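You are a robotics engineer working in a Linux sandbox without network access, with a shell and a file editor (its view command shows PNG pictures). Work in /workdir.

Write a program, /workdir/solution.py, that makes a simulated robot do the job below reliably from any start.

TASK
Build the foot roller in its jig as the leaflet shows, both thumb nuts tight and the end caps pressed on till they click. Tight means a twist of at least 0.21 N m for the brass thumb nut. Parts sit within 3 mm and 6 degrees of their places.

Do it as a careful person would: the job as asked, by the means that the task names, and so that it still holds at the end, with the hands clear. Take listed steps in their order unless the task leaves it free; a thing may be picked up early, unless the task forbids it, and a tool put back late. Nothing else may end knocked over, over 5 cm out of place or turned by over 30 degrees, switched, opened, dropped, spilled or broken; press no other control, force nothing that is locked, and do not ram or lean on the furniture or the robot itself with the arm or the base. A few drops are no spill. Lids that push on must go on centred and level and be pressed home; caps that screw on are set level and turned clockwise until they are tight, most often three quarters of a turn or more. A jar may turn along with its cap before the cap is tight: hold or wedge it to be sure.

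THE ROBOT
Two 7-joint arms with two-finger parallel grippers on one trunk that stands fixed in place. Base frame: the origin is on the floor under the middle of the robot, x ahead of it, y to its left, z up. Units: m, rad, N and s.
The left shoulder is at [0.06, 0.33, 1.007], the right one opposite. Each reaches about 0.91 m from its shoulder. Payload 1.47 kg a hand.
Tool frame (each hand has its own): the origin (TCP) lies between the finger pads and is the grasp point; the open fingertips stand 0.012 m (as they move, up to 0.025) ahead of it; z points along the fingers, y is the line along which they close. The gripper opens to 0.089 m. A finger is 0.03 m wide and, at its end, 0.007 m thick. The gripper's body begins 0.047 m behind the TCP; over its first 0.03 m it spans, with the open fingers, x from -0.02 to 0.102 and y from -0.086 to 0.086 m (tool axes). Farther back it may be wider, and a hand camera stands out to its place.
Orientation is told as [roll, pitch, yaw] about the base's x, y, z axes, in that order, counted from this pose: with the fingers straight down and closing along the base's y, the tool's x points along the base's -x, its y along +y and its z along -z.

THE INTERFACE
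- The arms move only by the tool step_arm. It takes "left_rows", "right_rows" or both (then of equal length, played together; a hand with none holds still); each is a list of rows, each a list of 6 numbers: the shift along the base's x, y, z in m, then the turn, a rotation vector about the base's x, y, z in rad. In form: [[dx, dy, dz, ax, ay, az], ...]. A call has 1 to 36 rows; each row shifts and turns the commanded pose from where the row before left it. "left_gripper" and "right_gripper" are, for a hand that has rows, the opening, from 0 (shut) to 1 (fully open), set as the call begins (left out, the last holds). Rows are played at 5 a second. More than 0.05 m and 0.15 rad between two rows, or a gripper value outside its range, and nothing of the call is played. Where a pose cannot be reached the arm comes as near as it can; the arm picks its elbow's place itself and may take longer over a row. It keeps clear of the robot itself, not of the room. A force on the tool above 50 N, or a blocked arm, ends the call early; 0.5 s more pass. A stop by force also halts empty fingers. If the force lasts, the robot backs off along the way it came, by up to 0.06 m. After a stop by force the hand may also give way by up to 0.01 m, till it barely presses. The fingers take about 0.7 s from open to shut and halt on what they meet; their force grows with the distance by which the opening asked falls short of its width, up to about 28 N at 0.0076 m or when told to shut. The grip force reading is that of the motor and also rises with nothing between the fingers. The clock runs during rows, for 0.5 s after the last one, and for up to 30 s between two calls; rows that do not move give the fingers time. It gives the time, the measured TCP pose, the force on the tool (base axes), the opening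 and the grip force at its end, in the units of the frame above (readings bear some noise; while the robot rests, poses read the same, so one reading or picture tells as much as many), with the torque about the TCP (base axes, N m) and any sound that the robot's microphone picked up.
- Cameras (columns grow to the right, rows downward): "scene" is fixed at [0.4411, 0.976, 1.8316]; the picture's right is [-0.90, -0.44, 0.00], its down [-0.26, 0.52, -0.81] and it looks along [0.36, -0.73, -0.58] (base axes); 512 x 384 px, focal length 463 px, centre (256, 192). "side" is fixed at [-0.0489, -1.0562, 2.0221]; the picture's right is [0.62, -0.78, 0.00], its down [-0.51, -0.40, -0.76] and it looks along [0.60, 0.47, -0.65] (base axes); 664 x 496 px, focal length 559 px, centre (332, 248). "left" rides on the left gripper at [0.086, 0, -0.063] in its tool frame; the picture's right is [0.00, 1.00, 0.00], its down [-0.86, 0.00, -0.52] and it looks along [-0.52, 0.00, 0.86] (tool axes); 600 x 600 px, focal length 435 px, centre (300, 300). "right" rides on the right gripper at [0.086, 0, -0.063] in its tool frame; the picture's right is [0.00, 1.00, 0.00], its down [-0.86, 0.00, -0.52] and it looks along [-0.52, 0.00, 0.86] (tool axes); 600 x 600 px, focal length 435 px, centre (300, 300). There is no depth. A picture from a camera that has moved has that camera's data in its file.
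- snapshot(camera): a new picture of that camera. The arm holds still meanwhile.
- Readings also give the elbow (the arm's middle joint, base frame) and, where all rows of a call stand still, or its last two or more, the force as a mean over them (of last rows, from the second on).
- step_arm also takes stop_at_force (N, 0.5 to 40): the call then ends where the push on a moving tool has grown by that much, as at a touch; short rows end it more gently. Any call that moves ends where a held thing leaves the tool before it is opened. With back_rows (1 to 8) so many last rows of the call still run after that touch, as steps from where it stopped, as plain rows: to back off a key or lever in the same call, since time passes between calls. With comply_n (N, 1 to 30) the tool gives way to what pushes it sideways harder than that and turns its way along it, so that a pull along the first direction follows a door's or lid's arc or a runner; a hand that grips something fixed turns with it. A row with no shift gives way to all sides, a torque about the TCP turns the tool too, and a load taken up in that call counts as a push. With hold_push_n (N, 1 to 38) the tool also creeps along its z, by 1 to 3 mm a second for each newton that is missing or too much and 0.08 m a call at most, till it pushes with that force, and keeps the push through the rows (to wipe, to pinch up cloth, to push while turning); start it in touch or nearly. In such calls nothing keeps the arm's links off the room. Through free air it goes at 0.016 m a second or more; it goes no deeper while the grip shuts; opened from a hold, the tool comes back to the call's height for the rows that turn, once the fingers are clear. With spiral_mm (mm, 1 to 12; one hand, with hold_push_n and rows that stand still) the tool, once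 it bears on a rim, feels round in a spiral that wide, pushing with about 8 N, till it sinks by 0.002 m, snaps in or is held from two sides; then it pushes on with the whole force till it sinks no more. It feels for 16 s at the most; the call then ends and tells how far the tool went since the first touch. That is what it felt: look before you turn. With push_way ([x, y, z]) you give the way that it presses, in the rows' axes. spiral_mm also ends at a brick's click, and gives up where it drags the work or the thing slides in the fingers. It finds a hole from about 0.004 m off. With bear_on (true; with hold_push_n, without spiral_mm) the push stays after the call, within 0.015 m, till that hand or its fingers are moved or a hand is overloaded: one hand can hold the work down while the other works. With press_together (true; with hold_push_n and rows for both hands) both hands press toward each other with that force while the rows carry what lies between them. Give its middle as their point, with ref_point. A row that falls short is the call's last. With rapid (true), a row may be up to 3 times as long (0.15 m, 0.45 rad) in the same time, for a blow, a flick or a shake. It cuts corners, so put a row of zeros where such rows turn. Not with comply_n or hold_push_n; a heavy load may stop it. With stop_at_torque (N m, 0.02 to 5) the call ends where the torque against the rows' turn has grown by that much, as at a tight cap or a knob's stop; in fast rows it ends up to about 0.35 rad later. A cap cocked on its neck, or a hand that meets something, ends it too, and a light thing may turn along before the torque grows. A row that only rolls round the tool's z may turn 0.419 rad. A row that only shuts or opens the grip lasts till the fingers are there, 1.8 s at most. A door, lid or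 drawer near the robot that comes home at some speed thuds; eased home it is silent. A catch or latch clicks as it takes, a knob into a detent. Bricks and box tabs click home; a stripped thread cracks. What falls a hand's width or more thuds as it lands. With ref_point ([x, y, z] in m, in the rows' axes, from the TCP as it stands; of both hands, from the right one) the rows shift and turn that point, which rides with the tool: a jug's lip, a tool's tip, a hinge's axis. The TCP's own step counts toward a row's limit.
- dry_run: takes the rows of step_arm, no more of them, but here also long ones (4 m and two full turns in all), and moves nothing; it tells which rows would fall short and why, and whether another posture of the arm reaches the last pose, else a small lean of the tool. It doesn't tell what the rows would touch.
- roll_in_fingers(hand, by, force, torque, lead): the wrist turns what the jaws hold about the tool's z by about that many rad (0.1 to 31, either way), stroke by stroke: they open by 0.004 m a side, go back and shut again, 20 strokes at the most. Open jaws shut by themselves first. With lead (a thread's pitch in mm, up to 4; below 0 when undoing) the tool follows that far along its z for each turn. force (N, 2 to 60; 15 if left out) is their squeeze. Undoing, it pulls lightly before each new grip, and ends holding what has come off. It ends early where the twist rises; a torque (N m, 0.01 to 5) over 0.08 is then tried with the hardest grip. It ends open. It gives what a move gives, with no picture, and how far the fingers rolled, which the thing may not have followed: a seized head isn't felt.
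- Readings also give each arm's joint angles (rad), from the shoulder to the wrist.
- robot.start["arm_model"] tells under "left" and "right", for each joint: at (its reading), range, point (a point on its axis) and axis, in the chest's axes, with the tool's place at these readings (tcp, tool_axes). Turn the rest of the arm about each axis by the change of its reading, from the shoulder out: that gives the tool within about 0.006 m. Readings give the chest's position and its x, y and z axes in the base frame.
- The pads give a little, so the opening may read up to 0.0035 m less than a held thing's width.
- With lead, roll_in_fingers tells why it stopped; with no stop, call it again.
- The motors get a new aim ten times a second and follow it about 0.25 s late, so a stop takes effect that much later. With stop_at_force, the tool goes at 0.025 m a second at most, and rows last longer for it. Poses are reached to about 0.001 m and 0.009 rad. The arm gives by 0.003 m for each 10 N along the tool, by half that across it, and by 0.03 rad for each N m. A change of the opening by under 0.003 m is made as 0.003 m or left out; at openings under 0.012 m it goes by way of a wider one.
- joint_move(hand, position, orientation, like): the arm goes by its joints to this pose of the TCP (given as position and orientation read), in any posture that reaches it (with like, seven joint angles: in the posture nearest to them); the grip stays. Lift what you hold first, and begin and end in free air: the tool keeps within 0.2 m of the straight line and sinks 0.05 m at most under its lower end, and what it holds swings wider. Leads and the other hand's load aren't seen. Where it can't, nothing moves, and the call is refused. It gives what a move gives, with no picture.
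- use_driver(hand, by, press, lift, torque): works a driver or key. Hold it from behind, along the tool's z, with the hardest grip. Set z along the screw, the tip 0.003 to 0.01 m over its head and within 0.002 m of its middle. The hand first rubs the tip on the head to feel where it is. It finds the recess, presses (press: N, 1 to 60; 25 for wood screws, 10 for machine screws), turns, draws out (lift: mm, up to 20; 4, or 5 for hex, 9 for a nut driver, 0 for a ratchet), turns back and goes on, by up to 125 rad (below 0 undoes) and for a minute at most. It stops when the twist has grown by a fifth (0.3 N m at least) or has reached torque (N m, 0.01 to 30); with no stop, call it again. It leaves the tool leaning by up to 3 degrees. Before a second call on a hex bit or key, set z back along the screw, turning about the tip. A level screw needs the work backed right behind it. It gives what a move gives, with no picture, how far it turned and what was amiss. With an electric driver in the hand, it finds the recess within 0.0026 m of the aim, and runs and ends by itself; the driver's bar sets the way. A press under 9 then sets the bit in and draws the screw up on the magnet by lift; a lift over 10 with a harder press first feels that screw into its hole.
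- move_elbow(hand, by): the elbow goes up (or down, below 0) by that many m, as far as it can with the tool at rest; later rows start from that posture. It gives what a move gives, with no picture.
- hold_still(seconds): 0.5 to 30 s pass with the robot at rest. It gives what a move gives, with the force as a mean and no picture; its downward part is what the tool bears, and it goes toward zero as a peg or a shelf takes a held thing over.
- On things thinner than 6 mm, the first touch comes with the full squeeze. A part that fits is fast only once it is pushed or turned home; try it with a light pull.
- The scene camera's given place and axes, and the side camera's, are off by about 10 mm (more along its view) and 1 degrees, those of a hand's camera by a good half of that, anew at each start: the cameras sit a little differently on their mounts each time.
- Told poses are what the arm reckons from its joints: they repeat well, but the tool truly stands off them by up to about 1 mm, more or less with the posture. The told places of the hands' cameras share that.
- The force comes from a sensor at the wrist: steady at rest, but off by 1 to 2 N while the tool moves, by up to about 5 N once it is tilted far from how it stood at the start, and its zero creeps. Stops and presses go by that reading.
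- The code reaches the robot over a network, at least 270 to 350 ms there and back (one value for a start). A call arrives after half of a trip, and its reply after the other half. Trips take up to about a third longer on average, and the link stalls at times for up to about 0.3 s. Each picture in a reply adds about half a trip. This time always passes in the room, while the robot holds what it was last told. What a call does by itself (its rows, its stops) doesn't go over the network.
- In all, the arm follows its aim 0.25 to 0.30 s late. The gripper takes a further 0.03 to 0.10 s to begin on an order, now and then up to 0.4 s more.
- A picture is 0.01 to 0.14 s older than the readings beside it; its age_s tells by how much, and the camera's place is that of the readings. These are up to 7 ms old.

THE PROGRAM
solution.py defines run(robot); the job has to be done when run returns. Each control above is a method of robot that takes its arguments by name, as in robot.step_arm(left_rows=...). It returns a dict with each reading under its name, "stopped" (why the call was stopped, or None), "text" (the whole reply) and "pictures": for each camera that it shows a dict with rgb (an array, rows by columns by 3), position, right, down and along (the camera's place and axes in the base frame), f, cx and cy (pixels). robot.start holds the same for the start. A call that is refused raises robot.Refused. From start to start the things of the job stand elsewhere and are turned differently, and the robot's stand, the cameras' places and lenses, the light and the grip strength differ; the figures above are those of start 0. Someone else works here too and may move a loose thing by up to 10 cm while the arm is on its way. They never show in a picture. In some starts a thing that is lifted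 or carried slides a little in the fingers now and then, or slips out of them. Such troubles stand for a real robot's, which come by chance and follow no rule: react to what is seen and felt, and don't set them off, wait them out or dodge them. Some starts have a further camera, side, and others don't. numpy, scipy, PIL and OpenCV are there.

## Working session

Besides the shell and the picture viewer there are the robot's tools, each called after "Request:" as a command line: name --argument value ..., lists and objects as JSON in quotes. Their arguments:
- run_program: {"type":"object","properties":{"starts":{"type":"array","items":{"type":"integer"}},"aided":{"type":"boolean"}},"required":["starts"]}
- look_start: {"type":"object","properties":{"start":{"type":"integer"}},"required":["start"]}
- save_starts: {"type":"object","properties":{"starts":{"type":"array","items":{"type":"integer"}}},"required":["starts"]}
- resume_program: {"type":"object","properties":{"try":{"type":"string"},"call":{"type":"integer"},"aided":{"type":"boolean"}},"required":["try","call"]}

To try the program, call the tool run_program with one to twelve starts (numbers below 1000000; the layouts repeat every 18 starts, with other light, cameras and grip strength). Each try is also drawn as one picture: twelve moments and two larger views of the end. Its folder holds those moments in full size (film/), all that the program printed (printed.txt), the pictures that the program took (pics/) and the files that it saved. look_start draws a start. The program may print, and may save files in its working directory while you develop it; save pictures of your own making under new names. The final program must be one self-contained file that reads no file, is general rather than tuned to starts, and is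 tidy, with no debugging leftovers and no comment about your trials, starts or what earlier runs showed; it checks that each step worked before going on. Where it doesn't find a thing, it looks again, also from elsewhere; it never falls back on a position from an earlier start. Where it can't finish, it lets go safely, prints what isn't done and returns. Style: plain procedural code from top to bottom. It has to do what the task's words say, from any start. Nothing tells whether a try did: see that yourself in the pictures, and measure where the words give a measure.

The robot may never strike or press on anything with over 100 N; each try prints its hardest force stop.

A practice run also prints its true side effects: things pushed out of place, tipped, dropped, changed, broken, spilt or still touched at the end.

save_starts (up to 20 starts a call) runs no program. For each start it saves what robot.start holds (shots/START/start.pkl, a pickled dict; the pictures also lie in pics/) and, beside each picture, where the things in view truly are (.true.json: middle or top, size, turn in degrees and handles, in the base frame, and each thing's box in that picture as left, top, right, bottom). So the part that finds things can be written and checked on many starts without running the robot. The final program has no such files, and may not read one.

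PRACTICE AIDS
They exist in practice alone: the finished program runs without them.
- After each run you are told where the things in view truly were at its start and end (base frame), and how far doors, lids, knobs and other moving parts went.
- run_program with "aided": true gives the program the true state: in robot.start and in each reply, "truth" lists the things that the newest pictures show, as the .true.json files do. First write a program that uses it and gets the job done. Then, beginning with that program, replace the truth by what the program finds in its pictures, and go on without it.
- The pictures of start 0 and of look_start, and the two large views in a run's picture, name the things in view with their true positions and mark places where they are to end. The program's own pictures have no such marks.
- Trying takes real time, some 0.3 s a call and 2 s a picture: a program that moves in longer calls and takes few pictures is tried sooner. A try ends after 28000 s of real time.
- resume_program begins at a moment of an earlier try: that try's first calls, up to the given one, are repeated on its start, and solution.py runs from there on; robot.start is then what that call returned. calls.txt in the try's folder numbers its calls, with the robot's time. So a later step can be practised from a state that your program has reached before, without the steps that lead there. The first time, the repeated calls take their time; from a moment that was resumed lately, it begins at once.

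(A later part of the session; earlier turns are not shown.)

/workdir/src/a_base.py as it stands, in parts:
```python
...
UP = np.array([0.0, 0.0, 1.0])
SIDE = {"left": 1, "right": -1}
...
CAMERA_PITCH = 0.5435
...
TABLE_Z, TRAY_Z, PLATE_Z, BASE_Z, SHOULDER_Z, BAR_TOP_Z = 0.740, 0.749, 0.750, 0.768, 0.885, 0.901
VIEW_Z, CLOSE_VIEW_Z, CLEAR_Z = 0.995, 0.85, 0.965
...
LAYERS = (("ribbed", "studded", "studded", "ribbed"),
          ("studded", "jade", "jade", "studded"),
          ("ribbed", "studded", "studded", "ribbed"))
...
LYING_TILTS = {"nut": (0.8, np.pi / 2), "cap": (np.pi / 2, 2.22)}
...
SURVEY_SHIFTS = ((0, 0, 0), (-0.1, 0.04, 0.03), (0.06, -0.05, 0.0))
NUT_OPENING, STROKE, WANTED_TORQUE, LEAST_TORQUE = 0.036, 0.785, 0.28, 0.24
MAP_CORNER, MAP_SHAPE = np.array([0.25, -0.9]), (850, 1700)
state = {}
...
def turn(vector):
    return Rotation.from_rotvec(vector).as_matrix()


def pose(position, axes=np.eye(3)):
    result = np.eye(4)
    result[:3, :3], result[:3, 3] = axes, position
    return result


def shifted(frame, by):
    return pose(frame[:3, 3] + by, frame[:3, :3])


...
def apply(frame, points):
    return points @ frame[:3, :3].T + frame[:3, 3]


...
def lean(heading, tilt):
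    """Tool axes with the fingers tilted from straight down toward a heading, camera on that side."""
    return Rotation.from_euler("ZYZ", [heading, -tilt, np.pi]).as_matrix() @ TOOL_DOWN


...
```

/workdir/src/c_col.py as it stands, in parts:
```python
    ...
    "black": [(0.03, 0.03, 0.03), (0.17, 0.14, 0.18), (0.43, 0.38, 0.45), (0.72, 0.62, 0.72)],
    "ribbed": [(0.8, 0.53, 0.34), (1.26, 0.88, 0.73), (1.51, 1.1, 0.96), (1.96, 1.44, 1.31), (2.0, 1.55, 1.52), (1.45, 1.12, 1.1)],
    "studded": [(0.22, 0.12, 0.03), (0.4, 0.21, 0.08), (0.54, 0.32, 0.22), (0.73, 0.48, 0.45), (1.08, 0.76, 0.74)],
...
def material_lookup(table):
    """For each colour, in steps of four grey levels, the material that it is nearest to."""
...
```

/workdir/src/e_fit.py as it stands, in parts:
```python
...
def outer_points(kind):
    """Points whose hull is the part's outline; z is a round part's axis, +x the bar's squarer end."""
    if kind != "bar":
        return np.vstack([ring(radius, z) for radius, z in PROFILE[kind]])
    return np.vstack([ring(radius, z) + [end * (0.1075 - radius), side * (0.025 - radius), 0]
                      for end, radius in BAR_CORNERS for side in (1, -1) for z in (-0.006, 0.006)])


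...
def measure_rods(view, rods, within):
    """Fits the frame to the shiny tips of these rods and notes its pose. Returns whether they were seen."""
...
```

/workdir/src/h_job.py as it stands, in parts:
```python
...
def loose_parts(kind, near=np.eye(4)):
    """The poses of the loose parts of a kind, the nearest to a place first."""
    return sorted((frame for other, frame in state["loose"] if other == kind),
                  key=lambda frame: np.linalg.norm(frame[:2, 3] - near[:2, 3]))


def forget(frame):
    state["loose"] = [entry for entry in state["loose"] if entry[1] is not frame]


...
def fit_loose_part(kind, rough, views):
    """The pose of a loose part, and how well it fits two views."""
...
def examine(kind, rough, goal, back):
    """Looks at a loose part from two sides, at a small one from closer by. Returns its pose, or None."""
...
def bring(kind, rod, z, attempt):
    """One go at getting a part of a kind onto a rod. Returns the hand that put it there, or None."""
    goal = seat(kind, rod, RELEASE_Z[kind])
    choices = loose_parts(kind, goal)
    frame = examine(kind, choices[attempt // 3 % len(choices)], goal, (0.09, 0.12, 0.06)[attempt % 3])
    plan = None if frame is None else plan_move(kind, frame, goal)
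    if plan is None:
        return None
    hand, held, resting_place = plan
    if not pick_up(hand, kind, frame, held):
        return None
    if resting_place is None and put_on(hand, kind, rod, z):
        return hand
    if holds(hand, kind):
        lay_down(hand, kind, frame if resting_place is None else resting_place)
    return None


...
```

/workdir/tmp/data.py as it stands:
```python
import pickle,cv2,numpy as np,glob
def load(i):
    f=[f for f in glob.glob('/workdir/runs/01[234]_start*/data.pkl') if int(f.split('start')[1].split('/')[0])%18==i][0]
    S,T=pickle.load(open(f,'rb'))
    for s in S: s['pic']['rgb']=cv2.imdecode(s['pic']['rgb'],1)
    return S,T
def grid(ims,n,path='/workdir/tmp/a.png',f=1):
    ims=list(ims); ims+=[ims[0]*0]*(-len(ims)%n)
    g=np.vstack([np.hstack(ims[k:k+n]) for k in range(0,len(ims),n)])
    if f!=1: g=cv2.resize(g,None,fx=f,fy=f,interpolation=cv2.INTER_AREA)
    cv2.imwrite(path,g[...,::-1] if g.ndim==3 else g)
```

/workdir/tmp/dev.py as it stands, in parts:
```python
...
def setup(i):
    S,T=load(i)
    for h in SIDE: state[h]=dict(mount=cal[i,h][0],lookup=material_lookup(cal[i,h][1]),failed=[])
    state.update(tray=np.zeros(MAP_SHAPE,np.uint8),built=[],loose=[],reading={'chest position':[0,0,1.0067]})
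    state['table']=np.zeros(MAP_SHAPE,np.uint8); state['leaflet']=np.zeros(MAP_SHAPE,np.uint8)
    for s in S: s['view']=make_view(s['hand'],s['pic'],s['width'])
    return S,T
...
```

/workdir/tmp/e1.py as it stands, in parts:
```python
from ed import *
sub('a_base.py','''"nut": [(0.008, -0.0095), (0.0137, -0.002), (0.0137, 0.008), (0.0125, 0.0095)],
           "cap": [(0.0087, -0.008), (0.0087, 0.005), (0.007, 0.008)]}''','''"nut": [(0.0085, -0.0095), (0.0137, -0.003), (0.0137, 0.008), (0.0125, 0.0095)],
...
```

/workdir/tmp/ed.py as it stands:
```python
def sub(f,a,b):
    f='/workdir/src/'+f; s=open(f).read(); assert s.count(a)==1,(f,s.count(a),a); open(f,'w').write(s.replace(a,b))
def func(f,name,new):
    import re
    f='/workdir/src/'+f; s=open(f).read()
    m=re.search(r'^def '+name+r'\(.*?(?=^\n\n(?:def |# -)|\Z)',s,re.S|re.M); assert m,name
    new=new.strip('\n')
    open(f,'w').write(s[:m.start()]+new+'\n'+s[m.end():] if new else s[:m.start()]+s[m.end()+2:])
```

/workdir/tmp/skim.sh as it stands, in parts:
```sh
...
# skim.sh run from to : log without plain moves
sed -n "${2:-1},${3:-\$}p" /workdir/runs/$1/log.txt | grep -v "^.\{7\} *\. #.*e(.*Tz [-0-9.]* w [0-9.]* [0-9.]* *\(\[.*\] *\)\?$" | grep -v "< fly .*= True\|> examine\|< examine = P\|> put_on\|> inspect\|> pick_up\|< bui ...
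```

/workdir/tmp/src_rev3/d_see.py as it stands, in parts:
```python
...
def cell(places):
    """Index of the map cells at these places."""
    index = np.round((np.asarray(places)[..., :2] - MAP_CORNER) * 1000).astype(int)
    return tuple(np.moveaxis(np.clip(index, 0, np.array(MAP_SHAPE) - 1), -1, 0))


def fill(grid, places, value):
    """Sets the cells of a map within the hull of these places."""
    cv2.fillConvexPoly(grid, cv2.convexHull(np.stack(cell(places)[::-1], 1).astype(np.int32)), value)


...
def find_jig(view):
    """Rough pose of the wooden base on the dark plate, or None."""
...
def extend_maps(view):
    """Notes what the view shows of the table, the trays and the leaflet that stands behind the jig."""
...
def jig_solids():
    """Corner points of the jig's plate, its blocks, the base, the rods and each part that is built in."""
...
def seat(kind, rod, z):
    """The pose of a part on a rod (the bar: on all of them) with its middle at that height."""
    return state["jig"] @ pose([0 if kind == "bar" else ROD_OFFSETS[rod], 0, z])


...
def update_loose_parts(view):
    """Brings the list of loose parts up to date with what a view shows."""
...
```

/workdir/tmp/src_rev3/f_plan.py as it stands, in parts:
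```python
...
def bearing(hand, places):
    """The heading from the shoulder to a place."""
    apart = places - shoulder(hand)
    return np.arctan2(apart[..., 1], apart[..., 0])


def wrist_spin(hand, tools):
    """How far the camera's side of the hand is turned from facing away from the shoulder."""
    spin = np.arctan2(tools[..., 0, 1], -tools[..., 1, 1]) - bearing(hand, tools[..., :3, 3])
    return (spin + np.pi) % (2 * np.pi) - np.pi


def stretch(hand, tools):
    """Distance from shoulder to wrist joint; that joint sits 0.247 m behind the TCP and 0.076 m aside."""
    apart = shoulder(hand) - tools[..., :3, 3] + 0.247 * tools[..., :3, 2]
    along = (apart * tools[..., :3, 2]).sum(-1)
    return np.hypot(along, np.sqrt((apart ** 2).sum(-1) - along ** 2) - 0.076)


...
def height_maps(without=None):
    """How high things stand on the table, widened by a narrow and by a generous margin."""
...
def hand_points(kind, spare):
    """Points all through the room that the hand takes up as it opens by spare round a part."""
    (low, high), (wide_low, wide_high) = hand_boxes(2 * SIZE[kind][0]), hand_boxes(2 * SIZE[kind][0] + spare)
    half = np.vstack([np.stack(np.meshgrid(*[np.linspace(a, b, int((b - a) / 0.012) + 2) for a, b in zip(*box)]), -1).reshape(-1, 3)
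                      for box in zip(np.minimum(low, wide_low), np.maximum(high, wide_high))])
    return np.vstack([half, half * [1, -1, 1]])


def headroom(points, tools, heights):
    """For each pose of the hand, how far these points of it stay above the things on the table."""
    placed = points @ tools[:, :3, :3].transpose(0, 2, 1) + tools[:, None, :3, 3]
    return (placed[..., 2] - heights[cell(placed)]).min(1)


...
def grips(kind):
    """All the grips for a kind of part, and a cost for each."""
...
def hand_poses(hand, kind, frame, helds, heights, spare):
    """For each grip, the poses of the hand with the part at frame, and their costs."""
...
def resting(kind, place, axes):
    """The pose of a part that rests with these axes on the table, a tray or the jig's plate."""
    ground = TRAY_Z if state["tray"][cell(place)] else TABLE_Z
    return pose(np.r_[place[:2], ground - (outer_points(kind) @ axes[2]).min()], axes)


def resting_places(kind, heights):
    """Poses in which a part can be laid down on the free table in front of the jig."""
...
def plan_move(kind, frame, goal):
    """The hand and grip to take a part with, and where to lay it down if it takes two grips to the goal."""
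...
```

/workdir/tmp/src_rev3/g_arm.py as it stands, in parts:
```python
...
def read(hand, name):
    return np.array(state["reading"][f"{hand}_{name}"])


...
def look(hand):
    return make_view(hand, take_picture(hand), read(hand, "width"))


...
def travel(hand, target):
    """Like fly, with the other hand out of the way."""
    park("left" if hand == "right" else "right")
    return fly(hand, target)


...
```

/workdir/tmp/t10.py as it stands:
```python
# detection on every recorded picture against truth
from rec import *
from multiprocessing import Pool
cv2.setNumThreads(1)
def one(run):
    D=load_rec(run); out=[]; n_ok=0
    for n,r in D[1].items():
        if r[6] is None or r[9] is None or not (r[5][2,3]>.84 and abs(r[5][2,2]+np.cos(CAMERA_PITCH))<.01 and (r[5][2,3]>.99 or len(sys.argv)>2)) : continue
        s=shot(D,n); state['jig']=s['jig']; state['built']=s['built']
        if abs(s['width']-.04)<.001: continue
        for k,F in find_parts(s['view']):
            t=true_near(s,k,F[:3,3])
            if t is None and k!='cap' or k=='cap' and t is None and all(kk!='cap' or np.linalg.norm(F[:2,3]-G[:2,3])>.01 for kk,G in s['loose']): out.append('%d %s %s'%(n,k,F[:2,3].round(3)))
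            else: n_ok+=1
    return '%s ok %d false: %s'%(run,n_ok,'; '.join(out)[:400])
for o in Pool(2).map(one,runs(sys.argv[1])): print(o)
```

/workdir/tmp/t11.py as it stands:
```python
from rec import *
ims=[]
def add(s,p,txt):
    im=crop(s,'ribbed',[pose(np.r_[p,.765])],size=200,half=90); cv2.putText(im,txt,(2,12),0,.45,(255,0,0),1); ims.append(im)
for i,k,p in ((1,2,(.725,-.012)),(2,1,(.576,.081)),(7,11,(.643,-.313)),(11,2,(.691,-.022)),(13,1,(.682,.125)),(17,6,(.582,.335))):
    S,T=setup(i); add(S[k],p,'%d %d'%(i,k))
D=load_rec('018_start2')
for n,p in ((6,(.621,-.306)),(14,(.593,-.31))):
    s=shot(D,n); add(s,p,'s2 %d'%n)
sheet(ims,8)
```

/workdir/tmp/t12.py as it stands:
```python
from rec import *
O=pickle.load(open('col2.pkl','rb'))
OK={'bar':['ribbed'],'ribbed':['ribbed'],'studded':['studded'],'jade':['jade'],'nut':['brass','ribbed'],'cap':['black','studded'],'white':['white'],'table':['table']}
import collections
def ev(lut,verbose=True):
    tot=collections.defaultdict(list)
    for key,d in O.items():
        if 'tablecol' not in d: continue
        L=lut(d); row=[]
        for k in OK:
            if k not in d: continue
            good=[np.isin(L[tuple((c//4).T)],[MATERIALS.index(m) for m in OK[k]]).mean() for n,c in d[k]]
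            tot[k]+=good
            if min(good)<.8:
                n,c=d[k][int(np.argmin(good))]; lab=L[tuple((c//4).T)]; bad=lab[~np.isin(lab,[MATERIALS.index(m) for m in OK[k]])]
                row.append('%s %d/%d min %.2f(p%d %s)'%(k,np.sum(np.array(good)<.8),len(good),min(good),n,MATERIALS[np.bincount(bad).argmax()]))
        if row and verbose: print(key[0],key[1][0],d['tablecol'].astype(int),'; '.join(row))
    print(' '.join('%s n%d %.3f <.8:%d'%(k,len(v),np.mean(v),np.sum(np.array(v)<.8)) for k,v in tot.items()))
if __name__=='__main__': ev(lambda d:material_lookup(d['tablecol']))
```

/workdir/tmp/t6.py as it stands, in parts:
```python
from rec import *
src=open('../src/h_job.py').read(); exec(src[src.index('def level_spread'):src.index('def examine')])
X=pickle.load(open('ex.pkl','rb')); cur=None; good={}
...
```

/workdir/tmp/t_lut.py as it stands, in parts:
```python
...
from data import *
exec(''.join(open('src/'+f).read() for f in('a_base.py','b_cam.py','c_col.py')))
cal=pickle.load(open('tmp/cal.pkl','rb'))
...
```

View /workdir/tmp/a.png

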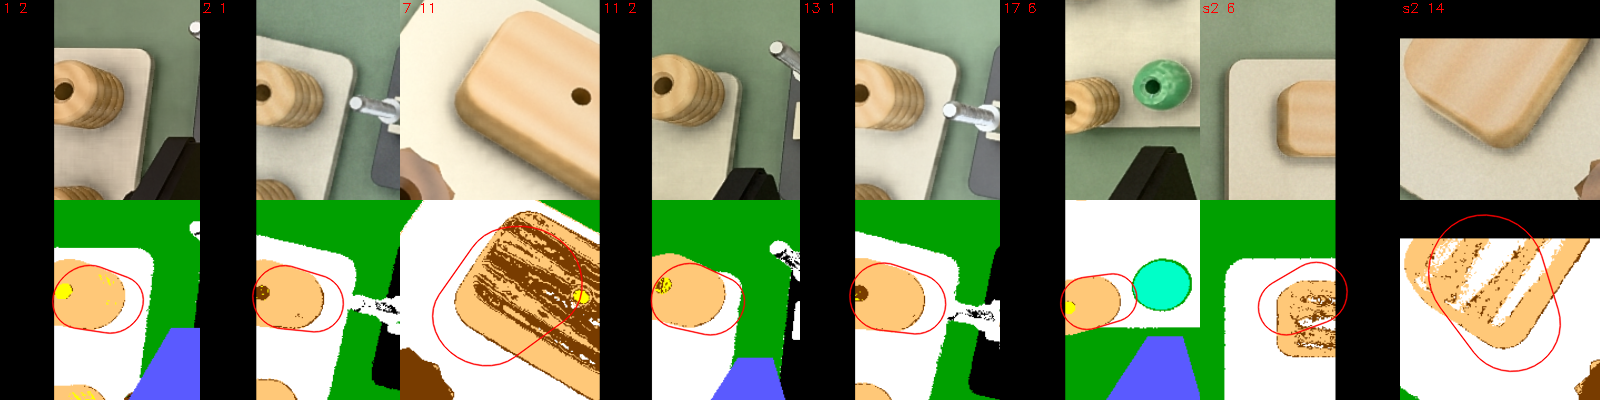

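```bash
cd /workdir/tmp; python - <<'E'
from ed import *
sub('c_col.py','(1.45, 1.12, 1.1)],','(1.22, 0.93, 0.89)],')
s=open('rec.py').read()
s=s.replace("    P={r[1]","""    import re
    for h,l in zip(('right','left'),[l for l in open(f'/workdir/runs/{run}/log.txt') if ' calibrate ' in l][:2]):
        state[h]['lookup']=material_lookup(np.array(re.findall(r'\\[([^]]*)\\]',l)[1].split(),float))
    P={r[1]""")
open('rec.py','w').write(s)
E
python t12.py | cut -c1-200; python t11.py;  python t10.py 018 x | cut -c1-420; python t10.py 016 | cut -c1-300
```

```text
016_start55 r [100 123 103] ribbed 2/16 min 0.80(p28 brass)
016_start59 l [173 204 180] studded 1/7 min 0.73(p64 black)
018_start2 r [163 183 146] cap 1/12 min 0.78(p77 table)
018_start2 l [150 169 136] cap 1/5 min 0.73(p65 table)
018_start4 r [134 149 122] cap 1/8 min 0.79(p44 table)
bar n65 0.988 <.8:0 ribbed n241 0.931 <.8:2 studded n302 0.958 <.8:1 jade n111 0.966 <.8:0 nut n258 0.992 <.8:0 cap n135 0.955 <.8:3 white n18 1.000 <.8:0 table n24 1.000 <.8:0
018_start0 ok 277 false: 63 cap [ 0.646 -0.184]; 64 cap [ 0.645 -0.183]
018_start1 ok 302 false: 74 cap [ 0.618 -0.245]; 75 cap [ 0.617 -0.244]
018_start10 ok 41 false: 
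018_start13 ok 81 false: 
018_start2 ok 184 false: 
018_start4 ok 84 false: 
018_start5 ok 0 false: 
018_start7 ok 272 false: 
016_start55 ok 125 false: 104 cap [ 0.666 -0.595]
016_start57 ok 129 false: 
016_start58 ok 150 false: 
016_start59 ok 185 false: 
016_start60 ok 232 false: 
016_start62 ok 202 false: 
016_start64 ok 140 false: 
016_start65 ok 111 false: 
016_start68 ok 169 false: 
016_start69 ok 124 false: 
016_start70 ok 214 false: 
016_start71 ok 125 false: 
```

View /workdir/tmp/a.png

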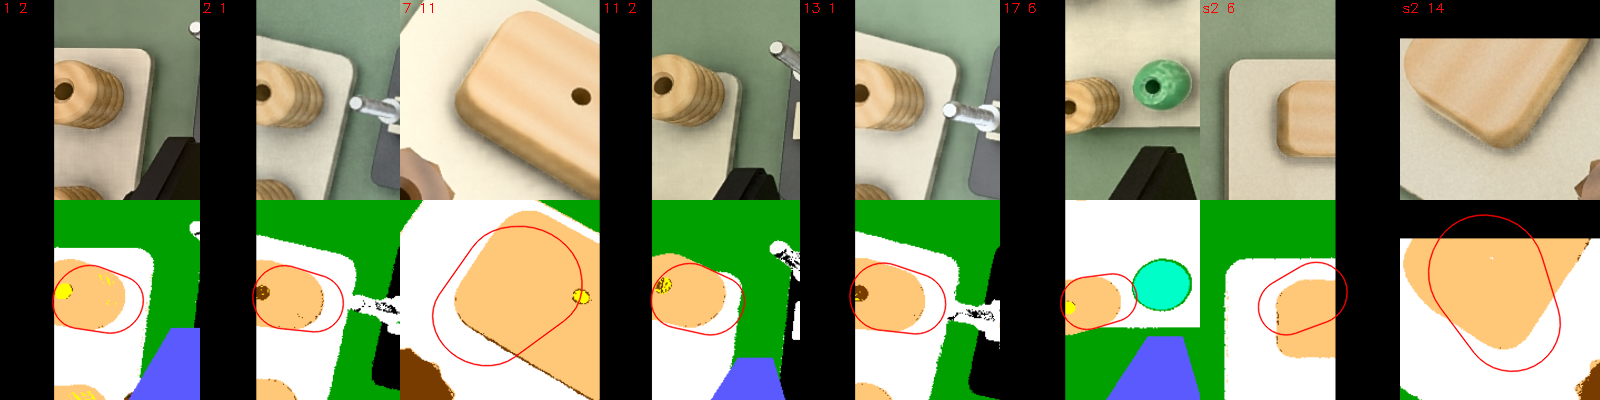

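```bash
cd /workdir/tmp; python - <<'E'
from ed import *
func('h_job.py','examine','''def examine(kind, rough, goal, back, swerve):
    """Looks at a loose part from two sides, at a small one from closer by. Returns its pose, or None."""
    plan = plan_move(kind, rough, goal)
    hand = plan[0] if plan else "left" if rough[1, 3] > 0 else "right"
    heading = bearing(hand, rough[:3, 3]) + swerve
    z, aside = (CLOSE_VIEW_Z, 0.06) if kind in LYING_TILTS else (VIEW_Z, 0.1)
    views = []
    for side in (1, -1):
        place = np.r_[rough[:2, 3], z] + turn(UP * heading) @ [-back, side * aside, 0]
        viewpoint = pose(np.maximum(place, [0.4, -1, 0]), lean(heading, CAMERA_PITCH))
        room = headroom(hand_points("cap", 0.07), viewpoint[None], height_maps()[1])[0]
        travel(hand, shifted(viewpoint, UP * max(0.02 - room, 0)))
        views.append(look(hand))
        update_loose_parts(views[-1])
    nearby = [frame for frame in loose_parts(kind, rough) if np.linalg.norm(frame[:2, 3] - rough[:2, 3]) < 0.04]
    spotted = (nearby + [rough])[0]
    forget(spotted)
    frame, score = fit_loose_part(kind, spotted, views)
    if score < (0.4 if nearby else 0.7):
        return None
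    state["loose"].append((kind, frame))
    return frame
''')
sub('h_job.py','goal, (0.09, 0.12, 0.06)[attempt % 3])','goal, *VIEWPOINTS[attempt % 3])')
sub('a_base.py','NUT_OPENING, STROKE','''# How far back from a part the hand stands to look at it, and how far it turns aside.
VIEWPOINTS = ((0.09, 0), (0.12, 0.3), (0.06, -0.3))
NUT_OPENING, STROKE''')
E
cat t_plan.py; python mk_ex.py 016 | cut -c1-300; time python t6.py | cut -c1-150
```

```text
from dev import *
from multiprocessing import Pool
LY={(3,.531):4,(8,.672):83,(8,.806):169,(10,.748):173,(14,.515):97,(14,.459):180,(16,.706):175,(17,.614):89,(5,.786):179,(11,.734):0}
def one(i):
    S,T=setup(i); out=f'{i}: '
    state['jig']=find_jig(S[0]['view']); j0=state['jig']
    for k in (1,2):
        ok=measure_rods(S[k]['view'],range(4)); out+=f"{ok:d}{(state['jig'][:3,3]*1000).round(1)}{np.arctan2(state['jig'][1,0],state['jig'][0,0]):.3f} "; j=state['jig']; state['jig']=j0
    state['jig']=j
    for s in S:
        if s['tag'] in('first','survey'): extend_maps(s['view'])
    for s in S:
        if s['tag'] in('first','survey'): update_loose_parts(s['view'])
    out+=f"n={len(state['loose'])}\n    "
    for n,(kind,P) in enumerate(state['loose']):
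        t=min(T,key=lambda t:np.linalg.norm(t['centre'][:2]-P[:2,3]))
        if kind_of(t['name'])==kind and kind!='cap':
            P[:3,3]=t['centre']
            if t['tilt']>2: P[:3,:3]=turn(UP*np.radians(LY.get((i,t['centre'][0]),0)))@turn([0,np.radians(t['tilt']),0])
            else: P[2,3]=(TRAY_Z if t['foot_top_z'][0]>.745 else TABLE_Z)+SIZE[kind][1]
            if kind=='bar': P[:3,:3]=turn(UP*np.radians(t['yaw']+180))
            if t['tilt']<2 and (t['foot_top_z'][0]>.745)!=bool(state['tray'][cell(P[:3,3])]): out+='TRAY? '
    H=height_maps()[0]; im=cv2.applyColorMap(np.uint8(np.clip(np.sqrt(np.clip(H-.7399,0,1))*500,0,255)),cv2.COLORMAP_JET); im[state['table']==0]//=2
    jobs=[(k,r,BASE_Z+.019+.038*l) for l,L in enumerate(LAYERS) for r,k in enumerate(L)]+[('bar',0,.893),('nut',0,.91),('nut',3,.91),('cap',1,.909),('cap',2,.909)]
    for kind,rod,z in jobs:
        goal=seat(kind,rod,RELEASE_Z[kind])
        c=[f for k,f in state['loose'] if k==kind]
        if not c: out+='MISSING '; continue
        P=min(c,key=lambda f:np.linalg.norm(f[:2,3]-goal[:2,3])); Q=P
        out+=kind[0]+('L' if abs(P[2,2])<.5 else 'T' if abs(P[2,2])<.99 else '')+':'
        for leg in range(3):
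            t0=time.time(); pl=plan_move(kind,P,goal); dt=time.time()-t0
            if pl is None: out+='NONE'; break
            h,held,place=pl; G=np.linalg.inv(held); out+=h[0].upper()+'%.2f'%np.arcsin(G[2,0])+('roll' if abs(held[1,2])>.1 else '')
            state['loose']=[e for e in state['loose'] if e[1] is not P]
            if place is None: break
            P=place; state['loose'].append((kind,P)); out+='>'
        state['built'].append((kind,rod,z)); out+=' '
    return out,cv2.resize(im[::-1,::-1],None,fx=.28,fy=.28)[...,::-1]
cv2.setNumThreads(1)
R=Pool(2).map(one,range(18))
for r in R: print(r[0])
grid([r[1] for r in R],4)
218
Counter({('studded', 0): 66, ('ribbed', 0): 45, ('nut', 0): 25, ('jade', 0): 21, ('bar', 0): 19, ('studded', 90): 9, ('cap', 0): 8, ('nut', 180): 7, ('cap', None): 6, ('ribbed', 90): 3, ('jade', 83): 2, ('studded', None): 2, ('studded', 18): 1, ('jade', 97): 1, ('ribbed', 17): 1, ('ribbed', 20): 1, 
start57 jade [46, 47] true [0.531, 0.194, 0.759] 83 fit 90 [ 2.2 -0.5  1. ] 0.89
start64 jade [37, 38] true [0.748, 0.254, 0.759] 83 fit 90 [-0.8 -2.1  1. ] 0.88
('ribbed', 0) 46 min 0.91 med 0.95
('studded', 0) 66 min 0.70 med 0.85
('jade', 0) 21 min 0.88 med 0.91
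('bar', 0) 19 min 0.84 med 0.87
('nut', 0) 25 min 0.86 med 0.91
('cap', 0) 8 min 0.94 med 0.98
('jade', 83) 1 min 0.84 med 0.84
('studded', 18) 1 min 0.91 med 0.91
('nut', 180) 7 min 1.07 med 1.09
('studded', 90) 9 min 0.66 med 0.82
('ribbed', 90) 3 min 0.90 med 0.91
('ribbed', 17) 1 min 0.96 med 0.96
('ribbed', 20) 1 min 0.93 med 0.93
real	1m8.498s
user	1m5.355s
sys	0m1.574s
```

```bash
cd /workdir/tmp; grep -c "swerve" ../src/h_job.py; sed -i 's/measure_rods(S\[k\]\[.view.\],range(4))/measure_rods(S[k]["view"],range(4),.015)/' t_plan.py; sed -i 's/^for r in R: print(r\[0\])/for r in R: print(r[0].split(":")[0],r[0].split("\\n")[1])/' t_plan.py; time python t_plan.py | cut -c1-230
```

```text
2
0     r:R0.70 s:R0.55 s:R0.40 r:R0.40 s:R0.55 j:R0.70 j:R0.55 s:R0.40 r:L0.85 s:R0.70 s:R0.55 r:R0.70 b:NONE n:R0.55 n:R0.55 c:R0.55 c:R0.55 
1     r:R0.55 s:R0.55 s:R0.40 r:R0.55 s:R0.55 j:L0.85 j:R0.55 s:R0.55 r:L0.70 s:R0.70 s:R0.55 r:R0.70 b:NONE n:R0.55 n:R0.55 c:R0.55 c:R0.55 
2     r:R0.55 s:L0.55 s:R0.55 r:L0.55 s:R0.55 j:L0.55 j:L0.85 s:R0.55 r:L0.55 s:L0.55 s:R0.55 r:L0.55 b:R0.40 n:L0.55 n:R0.55 c:R0.55 c:R0.55 
3     r:R0.55 s:R0.55 s:R0.55 r:R0.70 s:R0.55 j:L0.70 jL:L1.22 s:R0.85 r:L0.55 s:L0.70 s:R0.55 r:R0.70 b:R0.20 n:R0.55 n:R0.55 c:R0.55 c:R0.55 
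4     r:L0.55 s:R0.55 s:R0.40 r:L0.70 s:L0.55 j:L0.55 j:L0.55 s:R0.40 r:L0.55 s:L0.55 s:R0.55 r:L0.70 b:R0.40 n:R0.55 n:R0.55 c:R0.55 c:R0.55 
5     r:L0.70 s:R0.55 s:R0.55 r:R0.70 s:L0.70 j:L0.55 j:L0.70 s:R0.55 r:L0.70 sT:L0.55 s:R0.55 r:L0.70 b:R0.60 n:L0.55 n:R0.55 c:R0.55 c:R0.55 
6     r:L0.55 s:R0.55 s:R0.55 r:L0.55 s:L0.55 j:L0.40 j:L0.55 s:R0.55 r:L0.55 s:L0.55 s:R0.55 r:L0.55 b:R0.40 n:R0.55 n:R0.55 c:R0.55 c:R0.55 
7     r:R0.55 s:R0.55 s:R0.55 r:L0.55 s:R0.55 j:L0.55 j:L0.55 s:R0.55 r:L0.55 s:L0.55 s:R0.55 r:L0.55 b:R0.40 n:R0.55 n:R0.55 c:R0.55 c:R0.55 
8     r:R0.70 s:R0.55 s:R0.55 r:R0.55 s:R0.55 j:L0.70 j:R0.85 s:R0.55 r:L0.70 sL:L-1.05>R0.95 sL:R1.10 r:L0.70 b:NONE n:R0.55 n:R0.55 c:R0.55 c:R0.55 
9     r:R0.55 s:R0.55 s:R0.40 r:R0.70 s:R0.55 j:R0.55 j:R0.40 s:R0.70 r:L0.70 s:L0.70 s:R0.55 r:R0.70 b:R0.20 n:R0.55 n:R0.55 c:R0.55 c:R0.55 
10     r:L0.55 s:R0.55 s:R0.55 r:L0.55 s:L0.55 jL:L1.57>R0.95 j:L0.95 s:R0.55 r:L0.55 s:L0.55 s:R0.55 r:L0.55 b:R0.60 n:R0.55 n:R0.55 c:R0.55 c:R0.55 
11     r:R0.55 s:R0.55 s:R0.55 r:R0.55 s:R0.55 j:R0.55 j:R0.55 s:R0.55 r:R0.55 s:R0.55 s:R0.55 rT:L0.95 b:R0.20 n:R0.55 n:R0.55 c:R0.55 c:R0.55 
12     r:R0.55 s:R0.55 s:R0.55 r:L0.55 s:L0.55 j:L0.55 j:L0.55 s:R0.55 r:L0.55 s:L0.55 s:R0.55 r:L0.55 b:R0.40 n:L0.55 n:R0.55 c:R0.55 c:R0.55 
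13     r:R0.55 s:R0.55 s:R0.55 r:L0.55 s:R0.55 j:L0.55 j:L0.55 s:R0.55 r:L0.55 s:L0.55 s:R0.55 r:L0.55 b:R0.40 n:L0.55 n:R0.55 c:R0.55 c:R0.55 
14     TRAY? TRAY? r:R0.55 s:L0.55 s:R0.55 r:L0.55 s:R0.55 j:L0.55 j:L0.55 s:R0.55 r:L0.55 s:L0.55 sL:R1.10 rT:L0.55 b:R0.40 n:R0.55 n:R0.55 c:R0.55 c:R0.55 
15     r:L0.55 s:R0.55 s:R0.55 r:R0.55 s:L0.55 j:L0.70 j:L0.70 s:R0.85 r:L0.55 s:L0.70 s:R0.55 r:L0.70 b:R0.60 n:R0.55 n:R0.55 c:R0.55 c:R0.55 
16     r:L0.55 s:R0.55 s:R0.55 r:L0.70 s:L0.55 j:L0.55 j:L0.55 s:R0.85 r:L0.55 sL:L1.57>R0.95 s:R0.55 r:L0.70 b:R0.40 n:R0.55 n:R0.55 c:R0.55 c:R0.55 
17     r:R0.55 s:R0.55 s:R0.55 r:L0.55 s:R0.55 j:L0.55 j:L0.55 s:R0.55 r:L0.55 s:L0.55 sL:R1.10 r:L0.55 b:R0.40 n:L0.55 n:R0.55 c:R0.55 c:R0.55 
real	1m13.784s
user	2m20.301s
sys	0m4.486s
```

```bash
cd /workdir/tmp; cat > t17.py <<'E'
from dev import *
def prep(i):
    S,T=setup(i); state['jig']=find_jig(S[0]['view']); measure_rods(S[1]['view'],range(4),.015)
    for s in S:
        if s['tag'] in('first','survey'): extend_maps(s['view'])
    fill(state["tray"], jig_solids()[0], 1)
    for s in S:
        if s['tag'] in('first','survey'): update_loose_parts(s['view'])
    return S,T
if __name__=='__main__':
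  for i in (0,1,8,5):
    S,T=prep(i); t=next(t for t in T if 'bar' in t['name']); print(i,state['jig'][:2,3],t['centre'],t['yaw'])
    state['loose']=[e for e in state['loose'] if e[0] in('nut','cap')]
    state['built']=[(k,r,BASE_Z+.019+.038*l) for l,L in enumerate(LAYERS) for r,k in enumerate(L)]
    P=pose(np.r_[t['centre'][:2],TRAY_Z+.008],turn(UP*np.radians(t['yaw']+180))); goal=seat('bar',0,.893); H=height_maps(); helds,ease=grips('bar')
    print(' x',P[:3,0],goal[:3,0])
    for h in SIDE:
      for k,held in enumerate(helds):
        if k%3: continue
        a,b=(F@np.linalg.inv(held) for F in (P,goal))
        ca,cb=(hand_poses(h,'bar',F,held[None],H,.016)[1].min() for F in (P,goal))
        if h=='right' and (np.isfinite(ca) or np.isfinite(cb)) and i==0: print('  ',h,k,'z',b[:3,2].round(2),'start %.1f spin %.2f str %.3f | end %.1f spin %.2f str %.3f'%(ca,wrist_spin(h,a),stretch(h,a),cb,wrist_spin(h,b),stretch(h,pose(.05*UP)@b)),held[0,2].round(2))
    print(plan_move('bar',P,goal) is not None)
E
python t17.py; diff <(sed -n '/^def strain/,/^def height/p' src_rev2/f_plan.py) <(sed -n '/^def strain/,/^def height/p' ../src/f_plan.py)
```

```text
0 [ 0.73 -0.2 ] [0.76, -0.505, 0.757] -90.0
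 x [0. 1. 0.] [0.001 1.    0.   ]
   right 0 z [-0.   -0.3  -0.96] start 3.1 spin 1.81 str 0.631 | end inf spin 1.37 str 0.657 -0.3
   right 3 z [-0.   -0.3  -0.96] start 2.7 spin 1.75 str 0.626 | end inf spin 1.31 str 0.672 -0.3
   right 15 z [ 0.  0. -1.] start inf spin 1.88 str 0.658 | end 2.6 spin 1.44 str 0.633 0.0
   right 18 z [ 0.    0.2  -0.98] start inf spin 1.82 str 0.660 | end 2.4 spin 1.38 str 0.631 0.2
   right 21 z [ 0.    0.2  -0.98] start inf spin 1.76 str 0.647 | end 2.7 spin 1.32 str 0.637 0.2
   right 24 z [ 0.    0.2  -0.98] start inf spin 1.88 str 0.675 | end 2.2 spin 1.45 str 0.627 0.2
   right 27 z [ 0.    0.39 -0.92] start inf spin 1.82 str 0.677 | end 1.9 spin 1.38 str 0.623 0.39
   right 30 z [ 0.    0.39 -0.92] start inf spin 1.76 str 0.661 | end 2.0 spin 1.32 str 0.626 0.39
   right 33 z [ 0.    0.39 -0.92] start inf spin 1.88 str 0.695 | end 2.0 spin 1.45 str 0.623 0.39
   right 36 z [ 0.    0.56 -0.83] start inf spin 1.82 str 0.696 | end 1.6 spin 1.39 str 0.616 0.56
   right 39 z [ 0.    0.56 -0.83] start inf spin 1.76 str 0.678 | end 1.5 spin 1.32 str 0.616 0.56
   right 42 z [ 0.    0.56 -0.83] start inf spin 1.88 str 0.717 | end 1.8 spin 1.45 str 0.619 0.56
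   right 45 z [ 0.    0.72 -0.7 ] start inf spin 1.83 str 0.716 | end 1.4 spin 1.39 str 0.610 0.72
   right 48 z [ 0.    0.72 -0.7 ] start inf spin 1.76 str 0.696 | end 1.2 spin 1.32 str 0.608 0.72
   right 51 z [ 0.    0.72 -0.7 ] start inf spin 1.89 str 0.739 | end 1.7 spin 1.46 str 0.616 0.72
   right 54 z [ 0.    0.3  -0.96] start inf spin -1.32 str 0.668 | end 2.6 spin -1.76 str 0.626 -0.3
   right 57 z [ 0.    0.3  -0.96] start inf spin -1.38 str 0.654 | end 3.0 spin -1.82 str 0.631 -0.3
   right 60 z [ 0.    0.3  -0.96] start inf spin -1.26 str 0.685 | end 2.4 spin -1.69 str 0.625 -0.3
   right 69 z [ 0.  0. -1.] start inf spin -1.26 str 0.658 | end 2.9 spin -1.70 str 0.633 -0.0
   right 72 z [-0.   -0.2  -0.98] start 2.8 spin -1.33 str 0.635 | end inf spin -1.77 str 0.651 0.2
   right 75 z [-0.   -0.2  -0.98] start 2.4 spin -1.39 str 0.628 | end inf spin -1.83 str 0.664 0.2
   right 81 z [-0.   -0.39 -0.92] start 2.3 spin -1.33 str 0.628 | end inf spin -1.77 str 0.663 0.39
   right 84 z [-0.   -0.39 -0.92] start 2.1 spin -1.39 str 0.625 | end inf spin -1.83 str 0.679 0.39
   right 87 z [-0.   -0.39 -0.92] start 2.6 spin -1.27 str 0.635 | end inf spin -1.70 str 0.649 0.39
   right 90 z [-0.   -0.56 -0.83] start 2.0 spin -1.33 str 0.625 | end inf spin -1.77 str 0.674 0.56
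   right 93 z [-0.   -0.56 -0.83] start 2.0 spin -1.40 str 0.625 | end inf spin -1.84 str 0.693 0.56
   right 96 z [-0.   -0.56 -0.83] start 2.1 spin -1.27 str 0.629 | end inf spin -1.71 str 0.657 0.56
   right 99 z [-0.   -0.72 -0.7 ] start 2.1 spin -1.34 str 0.626 | end inf spin -1.77 str 0.684 0.72
   right 105 z [-0.   -0.72 -0.7 ] start 2.1 spin -1.28 str 0.628 | end inf spin -1.71 str 0.665 0.72
False
1 [ 0.73 -0.2 ] [0.76, -0.505, 0.757] -90.0
 x [0. 1. 0.] [-0.  1.  0.]
False
8 [ 0.73 -0.1 ] [0.76, -0.405, 0.757] -90.0
 x [0. 1. 0.] [-0.001  1.     0.   ]
False
5 [ 0.73  -0.001] [0.76, -0.305, 0.757] -90.0
 x [0. 1. 0.] [-0.001  1.     0.   ]
True
6c6
<     possible = ((reach < LONGEST_STRETCH) & (np.abs(spin) < 2.6) & (wrist[..., 0] > 0.25)
---
>     possible = ((reach < LONGEST_STRETCH) & (np.abs(spin) + 0.7 * np.arccos(np.clip(down, -1, 1)) < 2.7) & (wrist[..., 0] > 0.25)
```

```bash
cd /workdir/tmp; sed -n '/^def grips/,/^def alike/p;/^def plan_move/,$p' src_rev2/f_plan.py; grep -n "plan_move bar" ../runs/01[56]*/log.txt | cut -c1-260 | sed 's/|x [-0-9. ]*)/)/' | awk -F: '!s[$1]++' | cut -c9-
```

```text
def grips(kind):
    """All the grips for a kind of part, and a cost for each."""
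    if kind == "bar":
        choices = [(grip(kind, turn([roll, 0, 0]) @ lean(heading, tilt), 0.012, 0.0025, along),
                    3 * (tilt - 0.4) ** 2 + 15 * abs(along) + 40 * abs(roll))
                   for heading in (0, np.pi) for tilt in (-0.3, 0, 0.2, 0.4, 0.6, 0.8)
                   for along in (0, 0.046, -0.046) for roll in (0, 0.2, -0.2)]
    else:
        gap, least_bite = (0.01, 0.006) if kind in ROLLERS else (0.0025, 0.002)
        choices = [(grip(kind, lean(0, tilt), bite, gap), 5 * (abs(tilt) - 0.55) ** 2 + 2 * (tilt < 0) + 2 * (bite == least_bite))
                   for tilt in (0.4, 0.55, 0.7, 0.85, 1.0, 1.12, 1.22, -0.65, -0.85, -1.05)
                   for bite in (min(0.015 / abs(np.tan(tilt)), 0.02), least_bite)]
    return np.array([held for held, _ in choices]), np.array([cost for _, cost in choices])


def alike(kind, frame):
def plan_move(kind, frame, goal):
    """The hand and grip to take a part with, and where to lay it down if it takes two grips to the goal."""
    helds, ease = grips(kind)
    heights = height_maps(frame)

    def costs_at(place, spare):
        return np.array([hand_poses(hand, kind, place, helds, heights, spare)[1].min(1) for hand in SIDE])

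    start, end = costs_at(frame, PICK_SPARE) + ease, costs_at(goal, PLACE_SPARE)
    end[:, np.abs(helds[:, 1, 2]) > 0.1] = np.inf
    options = [(start + end, None)]
    if (start + end).min() > 8:
        for place in resting_places(kind, heights):
            between = costs_at(place, PICK_SPARE)
            options.append((start + between + (between + ease + end).min() + 4, place))
    costs, place = min(options, key=lambda option: option[0].min())
    hand, choice = np.unravel_index(costs.argmin(), costs.shape)
    return (list(SIDE)[hand], helds[choice], place) if np.isfinite(costs.min()) else None
015_start0/log.txt:712: 761.6     < plan_move bar P(0.7594 -0.5034 0.7574|z -0.00 -0.00 1.00) = (right,P(-0.0073 0.0000 0.0213|z 0.56 -0.00 -0.83|x -0.83 0.00 -0.56),P(0.6044 -0.1989 0.7480|z 0.00 0.00 1.00|x 0.00 1.00 0.00)) cpu 0.5
016_start55/log.txt:660: 694.2       < plan_move bar P(0.7612 -0.5050 0.7570|z 0.00 0.00 1.00) = (right,P(-0.0073 0.0000 0.0213|z 0.56 -0.00 -0.83|x -0.83 0.00 -0.56),P(0.6055 -0.2000 0.7480|z 0.00 0.00 1.00|x -0.00 -1.00 0.00)) cpu 0.
016_start57/log.txt:659: 694.5       < plan_move bar P(0.7044 -0.5670 0.7570|z 0.00 0.00 1.00) = (right,P(-0.0018 0.0000 0.0198|z 0.20 -0.00 -0.98|x -0.98 0.00 -0.20),None) cpu 0.2
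016_start59/log.txt:618: 656.4       < plan_move bar P(0.7605 -0.3045 0.7570|z 0.00 0.00 1.00) = (right,P(-0.0073 0.0000 0.0213|z 0.56 -0.00 -0.83|x 0.83 -0.00 0.56),None) cpu 0.3
016_start60/log.txt:767: 800.0       < plan_move bar P(0.7214 -0.2776 0.7570|z 0.00 0.00 1.00) = (right,P(-0.0044 0.0000 0.0212|z 0.39 -0.00 -0.92|x 0.92 -0.00 0.39),None) cpu 0.3
016_start64/log.txt:645: 676.0       < plan_move bar P(0.7110 -0.3045 0.7570|z 0.00 0.00 1.00) = (right,P(-0.0073 0.0000 0.0213|z 0.56 -0.00 -0.83|x 0.83 -0.00 0.56),None) cpu 0.2
016_start65/log.txt:643: 644.1       < plan_move bar P(0.7120 -0.5050 0.7570|z 0.00 0.00 1.00) = (right,P(-0.0018 0.0000 0.0198|z 0.20 -0.00 -0.98|x -0.98 0.00 -0.20),None) cpu 0.2
016_start69/log.txt:647: 675.0       < plan_move bar P(0.7781 -0.3322 0.7570|z 0.00 0.00 1.00) = (right,P(-0.0073 0.0000 0.0213|z 0.56 -0.00 -0.83|x -0.83 0.00 -0.56),P(0.5645 -0.0490 0.7480|z 0.00 0.00 1.00|x 0.00 1.00 0.00)) cpu 0.7
016_start70/log.txt:783: 856.0       < plan_move bar P(0.6610 -0.4570 0.7570|z 0.00 0.00 1.00) = (right,P(-0.0044 0.0000 0.0212|z 0.39 -0.00 -0.92|x 0.92 -0.00 0.39),None) cpu 0.3
016_start71/log.txt:644: 677.9       < plan_move bar P(0.7120 -0.3535 0.7570|z 0.00 0.00 1.00) = (right,P(-0.0044 0.0000 0.0212|z 0.39 -0.00 -0.92|x 0.92 -0.00 0.39),None) cpu 0.3
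```

View /workdir/tmp/a.png

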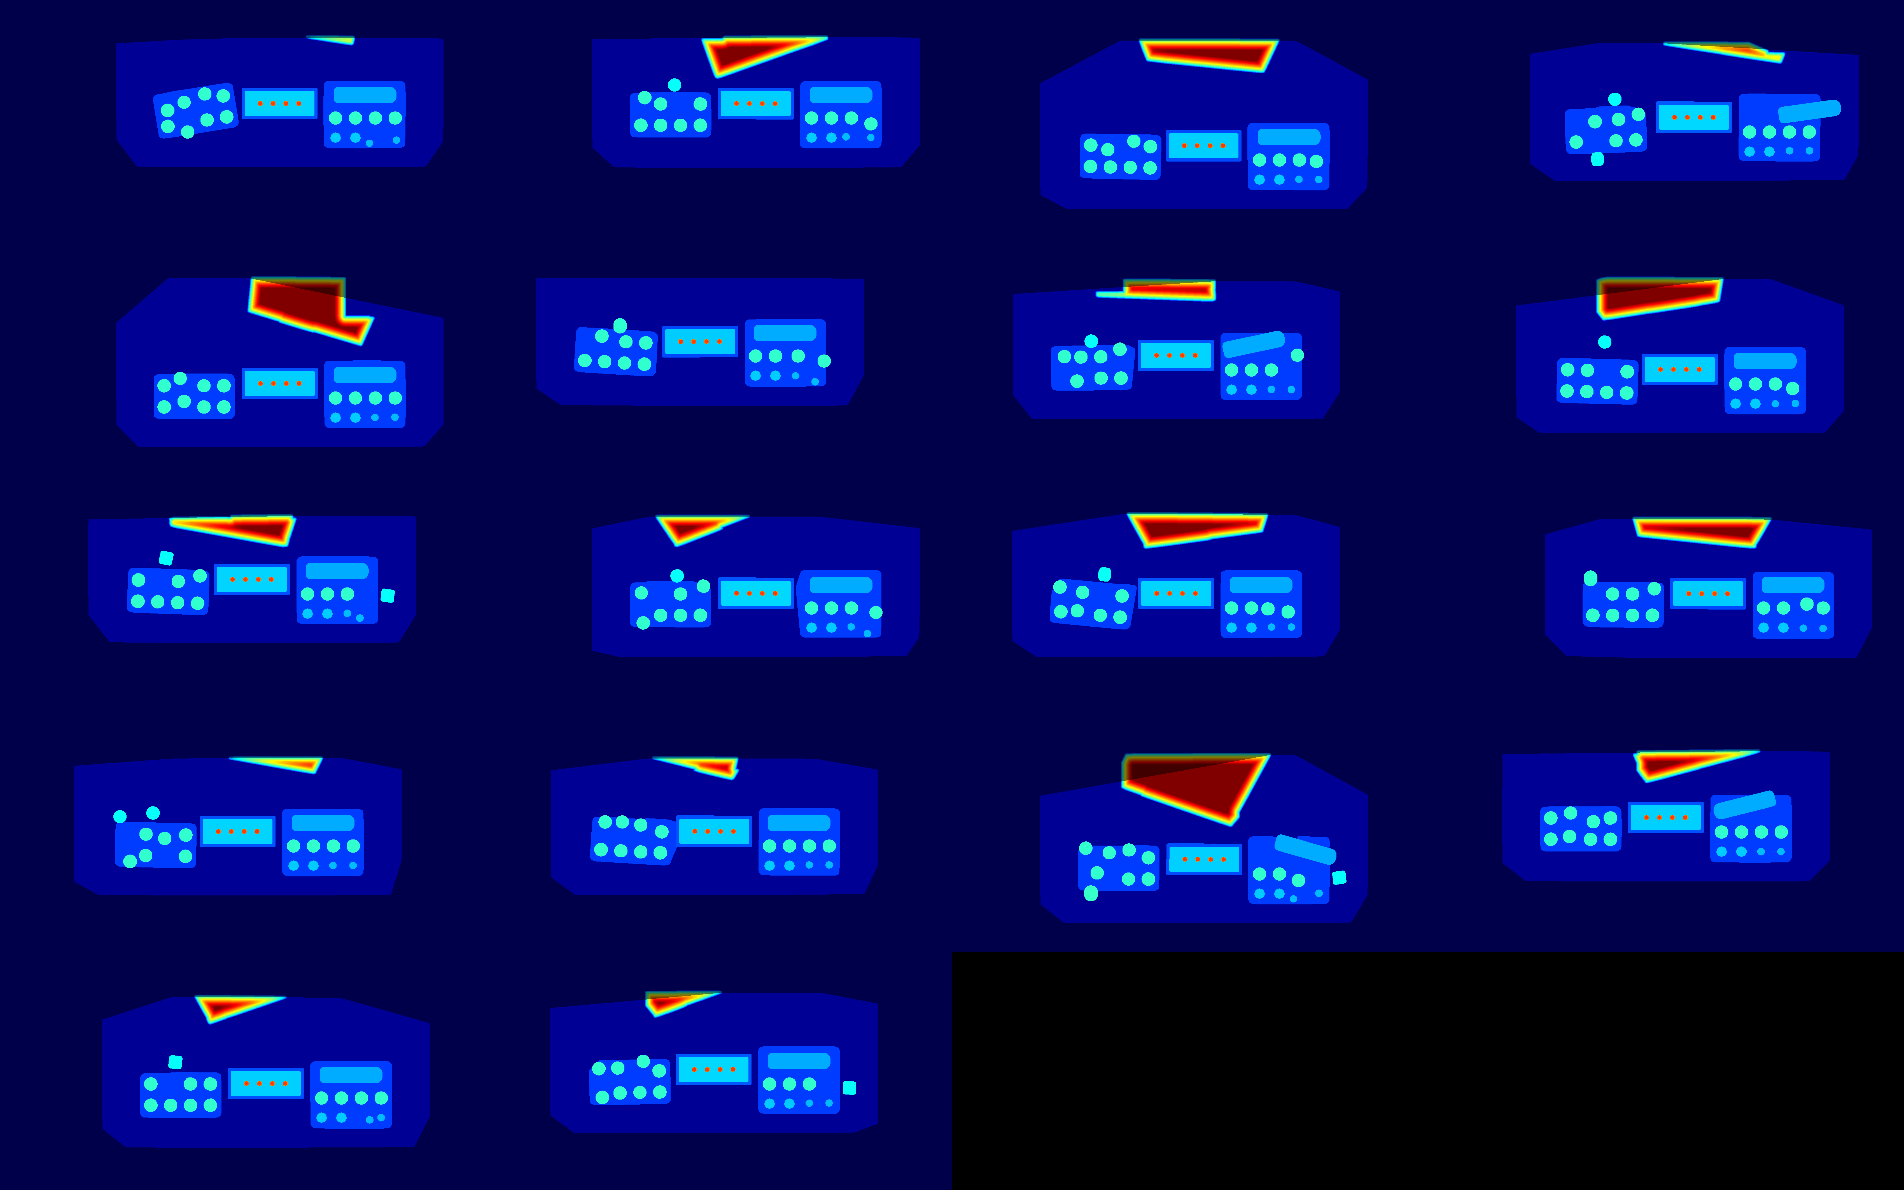

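```bash
cd /workdir/tmp; cat > t18.py <<'E'
from t17 import *
S,T=prep(0); H=height_maps(); print(len(resting_places('bar',H)), len(resting_places('nut',H)))
F=resting('bar',state['jig'][:2,3]+(-.125,0),turn(UP*np.pi/2)); at=cell(apply(F,outer_points('bar'))); print(F[:3,3],state['table'][at].mean(),H[1][at].max(),H[0][at].max())
S,T=prep(5); print([(k,F[:3,3]) for k,F in state['loose'] if k=='bar'],[t for t in T if 'bar' in t['name']], state['leaflet'].sum())
E
python t18.py
```

```text
4 26
[ 0.605 -0.2    0.746] 1.0 0.74 0.74
[('bar', array([ 0.759, -0.304,  0.757]))] [{'name': 'side bar', 'centre': [0.76, -0.305, 0.757], 'size': [0.215, 0.05, 0.016], 'yaw': -90.0, 'tilt': 0, 'foot_top_z': [0.749, 0.765]}] 0
```

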